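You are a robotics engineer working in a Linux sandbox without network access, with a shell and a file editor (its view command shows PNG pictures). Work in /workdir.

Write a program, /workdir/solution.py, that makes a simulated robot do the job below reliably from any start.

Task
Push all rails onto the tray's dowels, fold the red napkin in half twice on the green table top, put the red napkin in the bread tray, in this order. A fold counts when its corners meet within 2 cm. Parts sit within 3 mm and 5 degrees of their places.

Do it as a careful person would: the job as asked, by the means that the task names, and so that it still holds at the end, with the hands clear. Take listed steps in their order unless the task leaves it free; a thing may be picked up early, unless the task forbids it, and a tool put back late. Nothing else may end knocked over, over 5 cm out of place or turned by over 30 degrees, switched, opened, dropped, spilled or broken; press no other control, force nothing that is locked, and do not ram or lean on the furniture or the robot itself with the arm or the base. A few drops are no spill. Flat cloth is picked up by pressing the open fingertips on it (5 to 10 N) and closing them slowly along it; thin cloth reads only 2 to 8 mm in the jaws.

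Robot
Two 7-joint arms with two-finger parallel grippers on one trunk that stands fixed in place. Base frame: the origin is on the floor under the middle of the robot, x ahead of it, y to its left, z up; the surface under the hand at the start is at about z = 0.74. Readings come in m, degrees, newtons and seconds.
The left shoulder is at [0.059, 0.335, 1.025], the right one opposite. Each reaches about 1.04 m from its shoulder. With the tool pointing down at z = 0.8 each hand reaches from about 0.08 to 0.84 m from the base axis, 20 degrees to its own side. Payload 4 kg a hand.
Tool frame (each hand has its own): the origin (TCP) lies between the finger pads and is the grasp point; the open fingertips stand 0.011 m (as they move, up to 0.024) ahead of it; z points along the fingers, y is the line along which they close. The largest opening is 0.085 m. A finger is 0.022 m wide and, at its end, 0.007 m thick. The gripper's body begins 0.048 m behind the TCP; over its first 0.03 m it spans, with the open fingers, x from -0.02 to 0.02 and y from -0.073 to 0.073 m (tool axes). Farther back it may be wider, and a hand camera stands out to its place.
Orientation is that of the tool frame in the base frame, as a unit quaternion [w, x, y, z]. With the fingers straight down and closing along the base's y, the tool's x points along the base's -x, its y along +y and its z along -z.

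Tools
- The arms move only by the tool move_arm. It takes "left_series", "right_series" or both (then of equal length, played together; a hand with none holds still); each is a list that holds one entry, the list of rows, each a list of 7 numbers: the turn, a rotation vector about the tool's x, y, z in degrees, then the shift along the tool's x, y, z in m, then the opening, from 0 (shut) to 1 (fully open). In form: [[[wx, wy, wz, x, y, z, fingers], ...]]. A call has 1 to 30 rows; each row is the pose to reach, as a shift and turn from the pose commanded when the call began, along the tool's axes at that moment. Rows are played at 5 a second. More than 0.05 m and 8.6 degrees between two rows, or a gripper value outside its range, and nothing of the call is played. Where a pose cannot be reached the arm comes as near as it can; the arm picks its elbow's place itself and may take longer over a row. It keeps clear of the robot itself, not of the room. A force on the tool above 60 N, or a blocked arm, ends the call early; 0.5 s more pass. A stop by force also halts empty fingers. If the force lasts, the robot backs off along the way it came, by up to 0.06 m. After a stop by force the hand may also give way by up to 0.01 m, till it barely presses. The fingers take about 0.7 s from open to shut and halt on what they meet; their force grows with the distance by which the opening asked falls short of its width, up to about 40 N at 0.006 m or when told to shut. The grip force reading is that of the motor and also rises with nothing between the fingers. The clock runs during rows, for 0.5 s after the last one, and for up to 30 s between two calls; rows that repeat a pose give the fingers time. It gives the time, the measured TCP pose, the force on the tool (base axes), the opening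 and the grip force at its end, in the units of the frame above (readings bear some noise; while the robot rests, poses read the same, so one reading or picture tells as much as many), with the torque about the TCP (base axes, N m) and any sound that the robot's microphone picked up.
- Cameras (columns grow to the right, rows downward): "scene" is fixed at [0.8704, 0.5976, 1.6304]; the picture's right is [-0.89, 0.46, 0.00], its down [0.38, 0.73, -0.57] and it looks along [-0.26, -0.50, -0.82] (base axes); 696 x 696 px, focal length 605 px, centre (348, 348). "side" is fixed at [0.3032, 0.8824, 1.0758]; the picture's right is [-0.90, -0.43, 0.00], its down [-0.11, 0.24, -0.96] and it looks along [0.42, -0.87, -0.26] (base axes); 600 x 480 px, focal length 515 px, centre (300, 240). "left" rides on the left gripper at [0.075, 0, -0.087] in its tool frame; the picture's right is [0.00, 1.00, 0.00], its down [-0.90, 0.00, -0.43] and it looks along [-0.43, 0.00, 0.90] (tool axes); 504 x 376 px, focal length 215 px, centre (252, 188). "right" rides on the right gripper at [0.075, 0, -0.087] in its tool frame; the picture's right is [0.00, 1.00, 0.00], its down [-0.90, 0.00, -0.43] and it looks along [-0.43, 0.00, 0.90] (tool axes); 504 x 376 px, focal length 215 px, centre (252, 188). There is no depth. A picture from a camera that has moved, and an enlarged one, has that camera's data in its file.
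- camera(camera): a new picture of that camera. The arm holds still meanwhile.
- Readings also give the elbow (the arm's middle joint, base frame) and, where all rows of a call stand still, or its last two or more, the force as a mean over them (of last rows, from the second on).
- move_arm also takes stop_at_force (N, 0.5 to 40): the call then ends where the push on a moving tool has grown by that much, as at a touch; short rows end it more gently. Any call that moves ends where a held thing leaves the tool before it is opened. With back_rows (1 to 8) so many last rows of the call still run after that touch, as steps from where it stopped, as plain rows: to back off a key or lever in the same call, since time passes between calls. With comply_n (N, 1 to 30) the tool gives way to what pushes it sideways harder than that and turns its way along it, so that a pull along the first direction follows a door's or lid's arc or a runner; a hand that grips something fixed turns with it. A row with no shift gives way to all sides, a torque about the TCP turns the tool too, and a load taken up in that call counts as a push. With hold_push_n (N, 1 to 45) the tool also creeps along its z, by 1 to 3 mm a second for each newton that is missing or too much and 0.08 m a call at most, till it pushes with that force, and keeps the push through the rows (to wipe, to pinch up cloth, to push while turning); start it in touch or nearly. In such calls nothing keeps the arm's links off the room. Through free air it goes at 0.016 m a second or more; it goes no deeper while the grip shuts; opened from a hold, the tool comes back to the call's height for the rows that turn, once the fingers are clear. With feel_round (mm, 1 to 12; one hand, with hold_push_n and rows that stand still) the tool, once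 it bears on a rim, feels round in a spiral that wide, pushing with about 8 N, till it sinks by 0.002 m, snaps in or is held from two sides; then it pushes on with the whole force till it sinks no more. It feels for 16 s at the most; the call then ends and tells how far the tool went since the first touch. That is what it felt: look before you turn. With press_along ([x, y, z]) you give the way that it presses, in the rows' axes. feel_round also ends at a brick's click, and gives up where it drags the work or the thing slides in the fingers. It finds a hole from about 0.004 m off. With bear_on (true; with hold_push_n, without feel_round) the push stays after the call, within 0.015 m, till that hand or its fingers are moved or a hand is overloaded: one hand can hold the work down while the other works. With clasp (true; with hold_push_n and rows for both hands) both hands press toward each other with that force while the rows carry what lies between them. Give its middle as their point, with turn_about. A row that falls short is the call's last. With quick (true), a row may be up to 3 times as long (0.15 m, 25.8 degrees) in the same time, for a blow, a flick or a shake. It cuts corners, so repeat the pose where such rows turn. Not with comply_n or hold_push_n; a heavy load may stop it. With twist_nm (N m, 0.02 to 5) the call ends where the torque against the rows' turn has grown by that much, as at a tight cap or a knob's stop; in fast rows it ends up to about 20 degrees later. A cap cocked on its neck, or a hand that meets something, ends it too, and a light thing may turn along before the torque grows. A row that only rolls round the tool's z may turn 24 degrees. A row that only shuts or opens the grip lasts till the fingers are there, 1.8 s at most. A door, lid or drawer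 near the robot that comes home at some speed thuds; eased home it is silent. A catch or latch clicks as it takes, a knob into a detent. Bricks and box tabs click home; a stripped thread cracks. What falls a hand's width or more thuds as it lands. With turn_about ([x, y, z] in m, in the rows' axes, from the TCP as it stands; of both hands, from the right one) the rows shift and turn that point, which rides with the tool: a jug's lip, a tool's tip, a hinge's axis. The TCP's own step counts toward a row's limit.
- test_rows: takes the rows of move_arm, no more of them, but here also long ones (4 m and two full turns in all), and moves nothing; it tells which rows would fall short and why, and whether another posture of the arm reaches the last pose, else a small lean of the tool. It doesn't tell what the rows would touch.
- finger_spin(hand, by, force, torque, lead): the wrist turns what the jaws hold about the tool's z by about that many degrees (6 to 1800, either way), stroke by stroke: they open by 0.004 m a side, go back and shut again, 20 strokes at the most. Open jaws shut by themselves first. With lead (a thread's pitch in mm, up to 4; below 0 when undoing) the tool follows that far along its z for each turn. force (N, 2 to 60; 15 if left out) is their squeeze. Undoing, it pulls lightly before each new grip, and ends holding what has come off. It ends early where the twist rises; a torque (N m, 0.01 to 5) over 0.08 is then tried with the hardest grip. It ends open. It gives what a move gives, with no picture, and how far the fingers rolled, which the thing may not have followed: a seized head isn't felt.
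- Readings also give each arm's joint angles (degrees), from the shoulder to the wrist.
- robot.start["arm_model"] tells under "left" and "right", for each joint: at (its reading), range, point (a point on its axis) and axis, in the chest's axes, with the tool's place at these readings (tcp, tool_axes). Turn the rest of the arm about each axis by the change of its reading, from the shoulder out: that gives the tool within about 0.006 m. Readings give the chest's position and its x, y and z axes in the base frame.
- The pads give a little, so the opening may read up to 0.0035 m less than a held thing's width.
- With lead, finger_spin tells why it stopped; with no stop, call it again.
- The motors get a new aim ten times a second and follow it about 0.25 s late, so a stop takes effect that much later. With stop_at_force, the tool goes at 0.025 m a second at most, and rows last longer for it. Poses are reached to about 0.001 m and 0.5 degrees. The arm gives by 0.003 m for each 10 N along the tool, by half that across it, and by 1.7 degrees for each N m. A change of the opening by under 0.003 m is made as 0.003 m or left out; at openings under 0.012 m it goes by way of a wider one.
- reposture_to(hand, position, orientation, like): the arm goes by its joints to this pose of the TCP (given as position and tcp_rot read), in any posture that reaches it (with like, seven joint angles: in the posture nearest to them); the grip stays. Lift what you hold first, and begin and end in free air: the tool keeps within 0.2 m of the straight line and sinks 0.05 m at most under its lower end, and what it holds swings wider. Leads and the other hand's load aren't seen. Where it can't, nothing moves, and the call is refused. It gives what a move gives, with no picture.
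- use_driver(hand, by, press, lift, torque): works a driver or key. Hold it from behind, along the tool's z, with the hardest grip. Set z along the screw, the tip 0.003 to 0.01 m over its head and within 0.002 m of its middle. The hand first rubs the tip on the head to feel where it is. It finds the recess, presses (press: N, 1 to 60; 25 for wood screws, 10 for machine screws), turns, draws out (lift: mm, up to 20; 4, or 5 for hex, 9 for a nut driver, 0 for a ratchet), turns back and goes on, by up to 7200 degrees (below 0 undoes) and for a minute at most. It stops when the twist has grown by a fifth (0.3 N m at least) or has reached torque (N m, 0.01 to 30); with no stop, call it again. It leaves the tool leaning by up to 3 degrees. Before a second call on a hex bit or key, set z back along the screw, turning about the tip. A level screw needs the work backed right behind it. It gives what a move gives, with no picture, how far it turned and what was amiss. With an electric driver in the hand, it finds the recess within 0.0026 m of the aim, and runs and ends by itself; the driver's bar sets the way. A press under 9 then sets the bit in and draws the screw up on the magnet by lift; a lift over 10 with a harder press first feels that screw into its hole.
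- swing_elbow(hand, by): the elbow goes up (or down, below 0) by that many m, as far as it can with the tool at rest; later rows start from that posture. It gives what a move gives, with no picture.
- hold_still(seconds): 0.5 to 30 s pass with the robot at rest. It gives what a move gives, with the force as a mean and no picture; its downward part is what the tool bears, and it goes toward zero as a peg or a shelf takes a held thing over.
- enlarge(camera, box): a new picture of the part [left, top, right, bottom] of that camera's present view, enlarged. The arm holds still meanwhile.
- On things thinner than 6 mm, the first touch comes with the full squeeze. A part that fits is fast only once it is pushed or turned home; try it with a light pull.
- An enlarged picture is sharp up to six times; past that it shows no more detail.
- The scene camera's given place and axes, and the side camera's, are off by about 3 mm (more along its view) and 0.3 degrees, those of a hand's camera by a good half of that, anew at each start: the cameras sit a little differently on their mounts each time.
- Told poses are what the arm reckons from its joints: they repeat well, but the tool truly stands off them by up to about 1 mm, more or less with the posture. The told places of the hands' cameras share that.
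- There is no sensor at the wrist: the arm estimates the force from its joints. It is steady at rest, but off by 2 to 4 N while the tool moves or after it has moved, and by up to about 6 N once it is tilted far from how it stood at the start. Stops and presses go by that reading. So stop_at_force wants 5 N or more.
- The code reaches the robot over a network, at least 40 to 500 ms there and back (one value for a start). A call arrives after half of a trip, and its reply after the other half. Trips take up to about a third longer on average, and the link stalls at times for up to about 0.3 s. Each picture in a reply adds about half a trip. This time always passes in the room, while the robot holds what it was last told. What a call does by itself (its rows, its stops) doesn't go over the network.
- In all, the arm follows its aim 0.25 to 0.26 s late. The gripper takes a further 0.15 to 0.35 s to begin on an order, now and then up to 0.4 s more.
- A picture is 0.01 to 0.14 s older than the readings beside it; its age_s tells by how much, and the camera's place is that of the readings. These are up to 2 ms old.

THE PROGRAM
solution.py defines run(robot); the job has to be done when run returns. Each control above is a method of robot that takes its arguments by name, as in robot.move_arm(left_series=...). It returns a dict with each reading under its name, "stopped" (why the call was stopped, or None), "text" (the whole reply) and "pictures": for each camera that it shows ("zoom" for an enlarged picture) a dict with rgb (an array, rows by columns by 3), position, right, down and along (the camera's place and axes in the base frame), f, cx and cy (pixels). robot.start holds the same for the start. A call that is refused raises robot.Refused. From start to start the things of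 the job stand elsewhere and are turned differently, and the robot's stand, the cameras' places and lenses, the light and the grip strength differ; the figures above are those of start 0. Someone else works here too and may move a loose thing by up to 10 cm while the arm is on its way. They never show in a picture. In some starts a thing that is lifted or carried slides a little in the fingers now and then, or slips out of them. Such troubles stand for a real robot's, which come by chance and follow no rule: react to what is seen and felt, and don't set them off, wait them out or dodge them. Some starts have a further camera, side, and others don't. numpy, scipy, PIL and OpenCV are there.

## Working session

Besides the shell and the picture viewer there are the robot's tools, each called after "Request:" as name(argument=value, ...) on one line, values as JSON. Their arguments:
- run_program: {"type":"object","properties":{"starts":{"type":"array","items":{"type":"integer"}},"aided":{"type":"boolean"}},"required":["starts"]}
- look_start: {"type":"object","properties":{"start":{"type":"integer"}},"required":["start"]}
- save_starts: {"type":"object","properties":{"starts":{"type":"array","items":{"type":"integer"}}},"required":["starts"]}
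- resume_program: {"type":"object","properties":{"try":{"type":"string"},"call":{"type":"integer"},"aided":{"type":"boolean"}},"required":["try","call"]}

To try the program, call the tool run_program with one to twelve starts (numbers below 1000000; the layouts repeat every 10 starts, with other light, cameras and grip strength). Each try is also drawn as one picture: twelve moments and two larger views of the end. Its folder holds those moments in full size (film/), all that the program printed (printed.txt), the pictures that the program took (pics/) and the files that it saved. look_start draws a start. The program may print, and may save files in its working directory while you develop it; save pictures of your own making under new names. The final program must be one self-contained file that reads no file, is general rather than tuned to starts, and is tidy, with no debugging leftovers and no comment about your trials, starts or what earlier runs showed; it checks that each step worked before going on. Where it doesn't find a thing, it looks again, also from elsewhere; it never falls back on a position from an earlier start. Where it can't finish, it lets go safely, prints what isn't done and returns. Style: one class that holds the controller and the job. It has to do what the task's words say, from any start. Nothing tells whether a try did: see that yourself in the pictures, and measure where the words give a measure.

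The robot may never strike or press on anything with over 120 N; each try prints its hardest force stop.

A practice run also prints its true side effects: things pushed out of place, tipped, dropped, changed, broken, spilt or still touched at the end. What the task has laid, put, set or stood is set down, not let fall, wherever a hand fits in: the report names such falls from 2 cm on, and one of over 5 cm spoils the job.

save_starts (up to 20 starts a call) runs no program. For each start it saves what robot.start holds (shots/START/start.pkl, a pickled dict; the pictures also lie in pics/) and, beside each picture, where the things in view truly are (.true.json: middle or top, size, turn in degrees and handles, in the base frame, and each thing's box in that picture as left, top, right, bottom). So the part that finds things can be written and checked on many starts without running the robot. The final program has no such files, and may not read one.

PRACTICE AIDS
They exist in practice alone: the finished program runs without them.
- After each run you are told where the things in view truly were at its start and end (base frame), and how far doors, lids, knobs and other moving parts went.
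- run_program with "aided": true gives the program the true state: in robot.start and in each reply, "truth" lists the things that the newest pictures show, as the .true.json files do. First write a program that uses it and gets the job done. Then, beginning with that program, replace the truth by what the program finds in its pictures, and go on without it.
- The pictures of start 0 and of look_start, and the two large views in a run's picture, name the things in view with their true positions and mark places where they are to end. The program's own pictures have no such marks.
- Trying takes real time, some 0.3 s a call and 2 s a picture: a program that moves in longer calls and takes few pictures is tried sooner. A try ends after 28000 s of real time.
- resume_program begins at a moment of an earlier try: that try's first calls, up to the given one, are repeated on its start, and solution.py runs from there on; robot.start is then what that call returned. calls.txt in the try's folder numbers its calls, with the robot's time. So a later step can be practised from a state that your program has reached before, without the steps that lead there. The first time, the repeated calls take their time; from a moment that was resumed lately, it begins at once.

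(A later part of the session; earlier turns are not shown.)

Request:
run_program(starts=[64,74,57,60,61,62,63,65,66,67,68,94], aided=true)

```text
start 64: the program ran to its end; ended at 630 s after 316 calls; force stops 0; side effects: none; picture: runs/064_start64/film.png
truly, at the start (base frame, m): short tray rail middle [0.707, -0.051, 0.755], turned -1.0 degrees; short tray rail middle [0.811, 0.026, 0.755], turned 6.0 degrees; short tray rail middle [0.693, 0.123, 0.755], turned -167.0 degrees; long tray rail middle [0.71, 0.189, 0.755], turned 0.0 degrees; long tray rail middle [0.777, 0.321, 0.755], turned 2.0 degrees; red napkin middle [0.634, -0.218, 0.755], its own corners [[0.674, -0.182, 0.741], [0.724, -0.252, 0.76], [0.641, -0.31, 0.741], [0.537, -0.122, 0.742]], 36% lying open; green table top top [0.77, -0.18, 0.74], turned -90.0 degrees; bread tray inside top [0.675, -0.515, 0.752], turned -90.0 degrees
truly, at the end (base frame, m): short tray rail middle [0.868, -0.527, 0.767], turned -92.0 degrees; short tray rail middle [0.557, -0.514, 0.767], turned -92.0 degrees; short tray rail middle [0.798, -0.524, 0.767], turned 87.0 degrees; long tray rail middle [0.708, -0.646, 0.767], turned -2.0 degrees; long tray rail middle [0.718, -0.394, 0.767], turned -2.0 degrees; red napkin middle [0.677, -0.52, 0.756], its own corners [[0.606, -0.435, 0.753], [0.603, -0.442, 0.758], [0.604, -0.441, 0.759], [0.638, -0.489, 0.753]], 26% lying open; green table top top [0.77, -0.18, 0.74], turned -90.0 degrees; bread tray inside top [0.677, -0.519, 0.752], turned -92.0 degrees; bread tray middle [0.713, -0.521, 0.758], turned -92.0 degrees
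The rails are on their dowels, and the folded napkin lies in the tray.
END call 316 t 630.0

start 74: the program ran to its end; ended at 613 s after 348 calls; force stops 0; side effects: none; picture: runs/064_start74/film.png
truly, at the start (base frame, m): short tray rail middle [0.707, -0.051, 0.755], turned -1.0 degrees; short tray rail middle [0.811, 0.026, 0.755], turned 6.0 degrees; short tray rail middle [0.693, 0.123, 0.755], turned -167.0 degrees; long tray rail middle [0.71, 0.189, 0.755], turned 0.0 degrees; long tray rail middle [0.777, 0.321, 0.755], turned 2.0 degrees; red napkin middle [0.634, -0.218, 0.755], its own corners [[0.674, -0.182, 0.741], [0.724, -0.252, 0.76], [0.641, -0.31, 0.741], [0.537, -0.122, 0.742]], 36% lying open; green table top top [0.77, -0.18, 0.74], turned -90.0 degrees; bread tray inside top [0.675, -0.515, 0.752], turned -90.0 degrees
truly, at the end (base frame, m): short tray rail middle [0.866, -0.522, 0.767], turned -91.0 degrees; short tray rail middle [0.554, -0.517, 0.767], turned -91.0 degrees; short tray rail middle [0.795, -0.521, 0.767], turned 89.0 degrees; long tray rail middle [0.709, -0.645, 0.767], turned -1.0 degrees; long tray rail middle [0.712, -0.393, 0.767], turned -1.0 degrees; red napkin middle [0.676, -0.515, 0.755], its own corners [[0.599, -0.437, 0.753], [0.601, -0.439, 0.761], [0.6, -0.441, 0.758], [0.599, -0.436, 0.757]], 25% lying open; green table top top [0.77, -0.18, 0.74], turned -90.0 degrees; bread tray inside top [0.675, -0.519, 0.752], turned -91.0 degrees; bread tray middle [0.71, -0.519, 0.758], turned -91.0 degrees
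Once more: the hem did not stand out evenly
The rails are on their dowels, and the folded napkin lies in the tray.
END call 348 t 613.1

start 57: the program ran to its end; ended at 562 s after 342 calls; force stops 0; side effects: none; picture: runs/064_start57/film.png
truly, at the start (base frame, m): short tray rail middle [0.693, 0.104, 0.755], turned 164.0 degrees; short tray rail middle [0.675, 0.19, 0.755], turned -2.0 degrees; short tray rail middle [0.747, 0.251, 0.755], turned -2.0 degrees; long tray rail middle [0.733, 0.306, 0.755], turned 4.0 degrees; long tray rail middle [0.815, 0.382, 0.755], turned -7.0 degrees; red napkin middle [0.659, -0.129, 0.753], its own corners [[0.69, -0.109, 0.741], [0.746, -0.174, 0.756], [0.667, -0.251, 0.742], [0.57, -0.011, 0.741]], 35% lying open; green table top top [0.77, -0.08, 0.74], turned -90.0 degrees; bread tray inside top [0.675, -0.415, 0.752], turned -90.0 degrees; bread tray middle [0.71, -0.415, 0.758], turned -90.0 degrees
truly, at the end (base frame, m): short tray rail middle [0.87, -0.425, 0.767], turned 88.0 degrees; short tray rail middle [0.799, -0.423, 0.767], turned -92.0 degrees; short tray rail middle [0.559, -0.414, 0.767], turned -92.0 degrees; long tray rail middle [0.71, -0.545, 0.767], turned -2.0 degrees; long tray rail middle [0.719, -0.294, 0.767], turned -2.0 degrees; red napkin middle [0.676, -0.414, 0.755], its own corners [[0.604, -0.333, 0.754], [0.605, -0.332, 0.757], [0.599, -0.334, 0.758], [0.603, -0.332, 0.755]], 26% lying open; green table top top [0.77, -0.08, 0.74], turned -90.0 degrees; bread tray inside top [0.679, -0.419, 0.752], turned -92.0 degrees; bread tray middle [0.715, -0.42, 0.758], turned -92.0 degrees
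Once more: stopped in row 8 (right hand): the held thing left the tool
Once more: stopped in row 4 (left hand): the held thing left the tool
Once more: stopped in row 11 (left hand): the held thing left the tool
The rails are on their dowels, and the folded napkin lies in the tray.
END call 342 t 561.9

start 60: the program ran to its end; ended at 649 s after 345 calls; force stops 0; side effects: none; picture: runs/064_start60/film.png
truly, at the start (base frame, m): short tray rail middle [0.644, 0.134, 0.755], turned 4.0 degrees; short tray rail middle [0.663, 0.295, 0.755], turned -179.0 degrees; short tray rail middle [0.706, 0.21, 0.755], turned 12.0 degrees; long tray rail middle [0.709, 0.053, 0.755], turned 8.0 degrees; long tray rail middle [0.765, 0.38, 0.755], turned 3.0 degrees; red napkin middle [0.696, -0.08, 0.758], its own corners [[0.727, -0.055, 0.741], [0.767, -0.117, 0.759], [0.688, -0.214, 0.741], [0.616, 0.012, 0.741]], 32% lying open; green table top top [0.77, -0.08, 0.74], turned -90.0 degrees; bread tray inside top [0.675, -0.415, 0.752], turned -90.0 degrees; bread tray middle [0.71, -0.415, 0.758], turned -90.0 degrees
truly, at the end (base frame, m): short tray rail middle [0.866, -0.424, 0.767], turned -91.0 degrees; short tray rail middle [0.555, -0.416, 0.767], turned 88.0 degrees; short tray rail middle [0.796, -0.422, 0.767], turned -91.0 degrees; long tray rail middle [0.708, -0.546, 0.767], turned -1.0 degrees; long tray rail middle [0.714, -0.294, 0.767], turned -1.0 degrees; red napkin middle [0.67, -0.416, 0.755], its own corners [[0.596, -0.336, 0.753], [0.597, -0.339, 0.756], [0.592, -0.339, 0.756], [0.596, -0.335, 0.755]], 26% lying open; green table top top [0.77, -0.08, 0.74], turned -90.0 degrees; bread tray inside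 top [0.675, -0.419, 0.752], turned -91.0 degrees; bread tray middle [0.711, -0.42, 0.758], turned -91.0 degrees
Once more: the rail has slid far in the fingers
Once more: stopped in row 5 (right hand): the held thing left the tool
Once more: stopped in row 4 (right hand): the held thing left the tool
The rails are on their dowels, and the folded napkin lies in the tray.
END call 345 t 648.9

start 61: the program ran to its end; ended at 483 s after 299 calls; force stops 0; side effects: none; picture: runs/064_start61/film.png
truly, at the start (base frame, m): short tray rail middle [0.658, 0.085, 0.755], turned -162.0 degrees; short tray rail middle [0.747, 0.191, 0.755], turned 179.0 degrees; short tray rail middle [0.71, 0.241, 0.755], turned 0.0 degrees; long tray rail middle [0.72, 0.303, 0.755], turned -8.0 degrees; long tray rail middle [0.691, 0.423, 0.755], turned -13.0 degrees; red napkin middle [0.696, -0.08, 0.758], its own corners [[0.727, -0.055, 0.741], [0.767, -0.117, 0.759], [0.688, -0.214, 0.741], [0.616, 0.012, 0.741]], 32% lying open; green table top top [0.77, -0.08, 0.74], turned -90.0 degrees; bread tray inside top [0.675, -0.415, 0.752], turned -90.0 degrees; bread tray middle [0.71, -0.415, 0.758], turned -90.0 degrees
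truly, at the end (base frame, m): short tray rail middle [0.867, -0.425, 0.767], turned 88.0 degrees; short tray rail middle [0.796, -0.423, 0.767], turned 88.0 degrees; short tray rail middle [0.556, -0.416, 0.767], turned -92.0 degrees; long tray rail middle [0.708, -0.546, 0.767], turned -2.0 degrees; long tray rail middle [0.715, -0.294, 0.767], turned -2.0 degrees; red napkin middle [0.67, -0.418, 0.755], its own corners [[0.593, -0.342, 0.753], [0.598, -0.34, 0.756], [0.59, -0.341, 0.757], [0.594, -0.338, 0.755]], 26% lying open; green table top top [0.77, -0.08, 0.74], turned -90.0 degrees; bread tray inside top [0.676, -0.419, 0.752], turned -92.0 degrees; bread tray middle [0.712, -0.42, 0.758], turned -92.0 degrees
The rails are on their dowels, and the folded napkin lies in the tray.
END call 299 t 483.2

start 62: the program ran to its end; ended at 615 s after 315 calls; force stops 0; side effects: none; picture: runs/064_start62/film.png
truly, at the start (base frame, m): short tray rail middle [0.731, 0.133, 0.755], turned 172.0 degrees; short tray rail middle [0.701, 0.193, 0.755], turned 5.0 degrees; short tray rail middle [0.691, 0.261, 0.755], turned 3.0 degrees; long tray rail middle [0.739, 0.313, 0.755], turned -2.0 degrees; long tray rail middle [0.78, 0.397, 0.755], turned 9.0 degrees; red napkin middle [0.689, -0.113, 0.753], its own corners [[0.724, -0.092, 0.74], [0.78, -0.139, 0.757], [0.687, -0.262, 0.741], [0.578, -0.015, 0.741]], 38% lying open; green table top top [0.77, -0.08, 0.74], turned -90.0 degrees; bread tray inside top [0.675, -0.415, 0.752], turned -90.0 degrees; bread tray middle [0.71, -0.415, 0.758], turned -90.0 degrees
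truly, at the end (base frame, m): short tray rail middle [0.797, -0.423, 0.767], turned 88.0 degrees; short tray rail middle [0.868, -0.425, 0.767], turned -92.0 degrees; short tray rail middle [0.557, -0.415, 0.767], turned -92.0 degrees; long tray rail middle [0.708, -0.546, 0.767], turned -2.0 degrees; long tray rail middle [0.716, -0.294, 0.767], turned -2.0 degrees; red napkin middle [0.674, -0.416, 0.755], its own corners [[0.598, -0.338, 0.753], [0.601, -0.339, 0.757], [0.597, -0.337, 0.757], [0.598, -0.336, 0.754]], 26% lying open; green table top top [0.77, -0.08, 0.74], turned -90.0 degrees; bread tray inside top [0.677, -0.419, 0.752], turned -92.0 degrees; bread tray middle [0.712, -0.42, 0.758], turned -92.0 degrees
Once more: the jaws did not close on the rail
The rails are on their dowels, and the folded napkin lies in the tray.
END call 315 t 615.0

start 63: the program ran to its end; ended at 613 s after 303 calls; force stops 0; side effects: none; picture: runs/064_start63/film.png
truly, at the start (base frame, m): short tray rail middle [0.714, 0.057, 0.755], turned 26.0 degrees; short tray rail middle [0.641, 0.372, 0.755], turned -151.0 degrees; short tray rail middle [0.694, 0.165, 0.755], turned 12.0 degrees; long tray rail middle [0.701, 0.235, 0.755], turned -4.0 degrees; long tray rail middle [0.726, 0.281, 0.755], turned -1.0 degrees; red napkin middle [0.696, -0.13, 0.758], its own corners [[0.727, -0.105, 0.741], [0.767, -0.167, 0.759], [0.688, -0.264, 0.741], [0.616, -0.038, 0.741]], 32% lying open; green table top top [0.77, -0.13, 0.74], turned -90.0 degrees; bread tray inside top [0.675, -0.465, 0.752], turned -90.0 degrees; bread tray middle [0.71, -0.465, 0.758], turned -90.0 degrees
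truly, at the end (base frame, m): short tray rail middle [0.868, -0.477, 0.767], turned -92.0 degrees; short tray rail middle [0.556, -0.464, 0.767], turned 87.0 degrees; short tray rail middle [0.797, -0.474, 0.767], turned -92.0 degrees; long tray rail middle [0.707, -0.596, 0.767], turned -2.0 degrees; long tray rail middle [0.717, -0.345, 0.767], turned -2.0 degrees; red napkin middle [0.678, -0.468, 0.755], its own corners [[0.608, -0.385, 0.753], [0.603, -0.392, 0.757], [0.603, -0.387, 0.756], [0.607, -0.383, 0.755]], 26% lying open; green table top top [0.77, -0.13, 0.74], turned -90.0 degrees; bread tray inside top [0.677, -0.469, 0.752], turned -92.0 degrees; bread tray middle [0.712, -0.471, 0.758], turned -92.0 degrees
Once more: the jaws did not close on the rail
The rails are on their dowels, and the folded napkin lies in the tray.
END call 303 t 612.7

start 65: the program ran to its end; ended at 529 s after 321 calls; force stops 0; side effects: none; picture: runs/064_start65/film.png
truly, at the start (base frame, m): short tray rail middle [0.709, 0.079, 0.755], turned 175.0 degrees; short tray rail middle [0.717, 0.154, 0.755], turned 12.0 degrees; short tray rail middle [0.645, 0.233, 0.755], turned 3.0 degrees; long tray rail middle [0.736, 0.31, 0.755], turned -7.0 degrees; long tray rail middle [0.739, 0.38, 0.755], turned 176.0 degrees; red napkin middle [0.696, -0.08, 0.758], its own corners [[0.727, -0.055, 0.741], [0.767, -0.117, 0.759], [0.688, -0.214, 0.741], [0.616, 0.012, 0.741]], 32% lying open; green table top top [0.77, -0.08, 0.74], turned -90.0 degrees; bread tray inside top [0.675, -0.415, 0.752], turned -90.0 degrees; bread tray middle [0.71, -0.415, 0.758], turned -90.0 degrees
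truly, at the end (base frame, m): short tray rail middle [0.87, -0.429, 0.767], turned 87.0 degrees; short tray rail middle [0.799, -0.426, 0.767], turned -93.0 degrees; short tray rail middle [0.558, -0.416, 0.767], turned -93.0 degrees; long tray rail middle [0.709, -0.548, 0.767], turned -3.0 degrees; long tray rail middle [0.72, -0.297, 0.767], turned 177.0 degrees; red napkin middle [0.678, -0.421, 0.755], its own corners [[0.605, -0.337, 0.753], [0.603, -0.345, 0.757], [0.602, -0.343, 0.757], [0.604, -0.337, 0.755]], 26% lying open; green table top top [0.77, -0.08, 0.74], turned -90.0 degrees; bread tray inside top [0.679, -0.421, 0.752], turned -93.0 degrees; bread tray middle [0.714, -0.422, 0.758], turned -93.0 degrees
Once more: stopped in row 2 (right hand): the held thing left the tool
Once more: stopped in row 9 (left hand): the held thing left the tool
Once more: no long rail stands at the free place
The rails are on their dowels, and the folded napkin lies in the tray.
END call 321 t 528.8

start 66: the program ran to its end; ended at 668 s after 381 calls; force stops 0; side effects: none; picture: runs/064_start66/film.png
truly, at the start (base frame, m): short tray rail middle [0.667, 0.16, 0.755], turned -16.0 degrees; short tray rail middle [0.724, 0.508, 0.755], turned -177.0 degrees; short tray rail middle [0.641, 0.263, 0.755], turned -17.0 degrees; long tray rail middle [0.741, 0.343, 0.755], turned 4.0 degrees; long tray rail middle [0.71, 0.387, 0.755], turned 0.0 degrees; red napkin middle [0.696, -0.03, 0.758], its own corners [[0.727, -0.005, 0.741], [0.767, -0.067, 0.759], [0.688, -0.164, 0.741], [0.616, 0.062, 0.741]], 32% lying open; green table top top [0.77, -0.03, 0.74], turned -90.0 degrees; bread tray inside top [0.675, -0.365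, 0.752], turned -90.0 degrees
truly, at the end (base frame, m): short tray rail middle [0.867, -0.378, 0.767], turned -92.0 degrees; short tray rail middle [0.555, -0.367, 0.767], turned 88.0 degrees; short tray rail middle [0.796, -0.376, 0.767], turned -92.0 degrees; long tray rail middle [0.706, -0.498, 0.767], turned -2.0 degrees; long tray rail middle [0.716, -0.247, 0.767], turned -2.0 degrees; red napkin middle [0.674, -0.367, 0.755], its own corners [[0.607, -0.282, 0.753], [0.602, -0.287, 0.756], [0.595, -0.289, 0.757], [0.606, -0.282, 0.754]], 26% lying open; green table top top [0.77, -0.03, 0.74], turned -90.0 degrees; bread tray inside top [0.676, -0.371, 0.752], turned -92.0 degrees; bread tray middle [0.711, -0.372, 0.758], turned -92.0 degrees
The rails are on their dowels, and the folded napkin lies in the tray.
END call 381 t 667.8

start 67: the program ran to its end; ended at 546 s after 293 calls; force stops 0; side effects: none; picture: runs/064_start67/film.png
truly, at the start (base frame, m): short tray rail middle [0.693, 0.104, 0.755], turned 164.0 degrees; short tray rail middle [0.675, 0.19, 0.755], turned -2.0 degrees; short tray rail middle [0.747, 0.251, 0.755], turned -2.0 degrees; long tray rail middle [0.733, 0.306, 0.755], turned 4.0 degrees; long tray rail middle [0.815, 0.382, 0.755], turned -7.0 degrees; red napkin middle [0.659, -0.129, 0.753], its own corners [[0.69, -0.109, 0.741], [0.746, -0.174, 0.756], [0.667, -0.251, 0.742], [0.57, -0.011, 0.741]], 35% lying open; green table top top [0.77, -0.08, 0.74], turned -90.0 degrees; bread tray inside top [0.675, -0.415, 0.752], turned -90.0 degrees; bread tray middle [0.71, -0.415, 0.758], turned -90.0 degrees
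truly, at the end (base frame, m): short tray rail middle [0.868, -0.425, 0.767], turned 88.0 degrees; short tray rail middle [0.797, -0.423, 0.767], turned -92.0 degrees; short tray rail middle [0.556, -0.416, 0.767], turned -92.0 degrees; long tray rail middle [0.709, -0.547, 0.767], turned -2.0 degrees; long tray rail middle [0.716, -0.294, 0.767], turned -2.0 degrees; red napkin middle [0.674, -0.418, 0.754], its own corners [[0.601, -0.335, 0.753], [0.601, -0.342, 0.758], [0.603, -0.336, 0.758], [0.598, -0.336, 0.753]], 26% lying open; green table top top [0.77, -0.08, 0.74], turned -90.0 degrees; bread tray inside top [0.677, -0.42, 0.752], turned -92.0 degrees; bread tray middle [0.712, -0.421, 0.758], turned -92.0 degrees
The rails are on their dowels, and the folded napkin lies in the tray.
END call 293 t 546.3

start 68: the program ran to its end; ended at 590 s after 314 calls; force stops 0; side effects: none; picture: runs/064_start68/film.png
truly, at the start (base frame, m): short tray rail middle [0.71, 0.095, 0.755], turned 0.0 degrees; short tray rail middle [0.72, 0.144, 0.755], turned -171.0 degrees; short tray rail middle [0.688, 0.043, 0.755], turned -9.0 degrees; long tray rail middle [0.752, 0.25, 0.755], turned -5.0 degrees; long tray rail middle [0.729, 0.364, 0.755], turned 176.0 degrees; red napkin middle [0.696, -0.13, 0.758], its own corners [[0.727, -0.105, 0.741], [0.767, -0.167, 0.759], [0.688, -0.264, 0.741], [0.616, -0.038, 0.741]], 32% lying open; green table top top [0.77, -0.13, 0.74], turned -90.0 degrees; bread tray inside top [0.675, -0.465, 0.752], turned -90.0 degrees; bread tray middle [0.71, -0.465, 0.758], turned -90.0 degrees
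truly, at the end (base frame, m): short tray rail middle [0.558, -0.467, 0.767], turned -92.0 degrees; short tray rail middle [0.798, -0.473, 0.767], turned 88.0 degrees; short tray rail middle [0.869, -0.475, 0.767], turned -92.0 degrees; long tray rail middle [0.71, -0.597, 0.767], turned -2.0 degrees; long tray rail middle [0.717, -0.345, 0.767], turned 178.0 degrees; red napkin middle [0.681, -0.469, 0.755], its own corners [[0.611, -0.387, 0.753], [0.606, -0.391, 0.759], [0.606, -0.387, 0.757], [0.61, -0.384, 0.754]], 26% lying open; green table top top [0.77, -0.13, 0.74], turned -90.0 degrees; bread tray inside top [0.678, -0.47, 0.752], turned -92.0 degrees; bread tray middle [0.713, -0.471, 0.758], turned -92.0 degrees
Once more: the rail has slid far in the fingers
Once more: the hem did not stand out evenly
The rails are on their dowels, and the folded napkin lies in the tray.
END call 314 t 590.0

start 94: the program ran to its end; ended at 661 s after 334 calls; force stops 0; side effects: none; picture: runs/064_start94/film.png
truly, at the start (base frame, m): short tray rail middle [0.707, -0.051, 0.755], turned -1.0 degrees; short tray rail middle [0.811, 0.026, 0.755], turned 6.0 degrees; short tray rail middle [0.693, 0.123, 0.755], turned -167.0 degrees; long tray rail middle [0.71, 0.189, 0.755], turned 0.0 degrees; long tray rail middle [0.777, 0.321, 0.755], turned 2.0 degrees; red napkin middle [0.634, -0.218, 0.755], its own corners [[0.674, -0.182, 0.741], [0.724, -0.252, 0.76], [0.641, -0.31, 0.741], [0.537, -0.122, 0.742]], 36% lying open; green table top top [0.77, -0.18, 0.74], turned -90.0 degrees; bread tray inside top [0.675, -0.515, 0.752], turned -90.0 degrees; bread tray middle [0.71, -0.515, 0.758], turned -90.0 degrees
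truly, at the end (base frame, m): short tray rail middle [0.869, -0.524, 0.767], turned -92.0 degrees; short tray rail middle [0.557, -0.511, 0.767], turned -92.0 degrees; short tray rail middle [0.798, -0.522, 0.767], turned 88.0 degrees; long tray rail middle [0.707, -0.644, 0.767], turned -2.0 degrees; long tray rail middle [0.718, -0.392, 0.767], turned -2.0 degrees; red napkin middle [0.678, -0.515, 0.755], its own corners [[0.603, -0.433, 0.753], [0.599, -0.442, 0.756], [0.601, -0.439, 0.756], [0.607, -0.432, 0.753]], 27% lying open; green table top top [0.77, -0.18, 0.74], turned -90.0 degrees; bread tray inside top [0.678, -0.516, 0.752], turned -92.0 degrees; bread tray middle [0.713, -0.518, 0.758], turned -92.0 degrees
Once more: stopped in row 7 (right hand): the held thing left the tool
Once more: the jaws did not close on the rail
The rails are on their dowels, and the folded napkin lies in the tray.
END call 334 t 661.1
```

```bash
cd /workdir && wc -l src/*.py && ls runs | tail -20
```

```text
  205 src/a_head.py
  113 src/b_motion.py
  241 src/c_vision.py
  548 src/d_rails.py
  498 src/e_cloth.py
   53 src/probe_base.py
   34 src/z_run.py
 1692 total
056_start84
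057_start0
058_start58
059_start58
060_start58
061_start58
062_start58
063_start58
064_start57
064_start60
064_start61
064_start62
064_start63
064_start64
064_start65
064_start66
064_start67
064_start68
064_start74
064_start94
```

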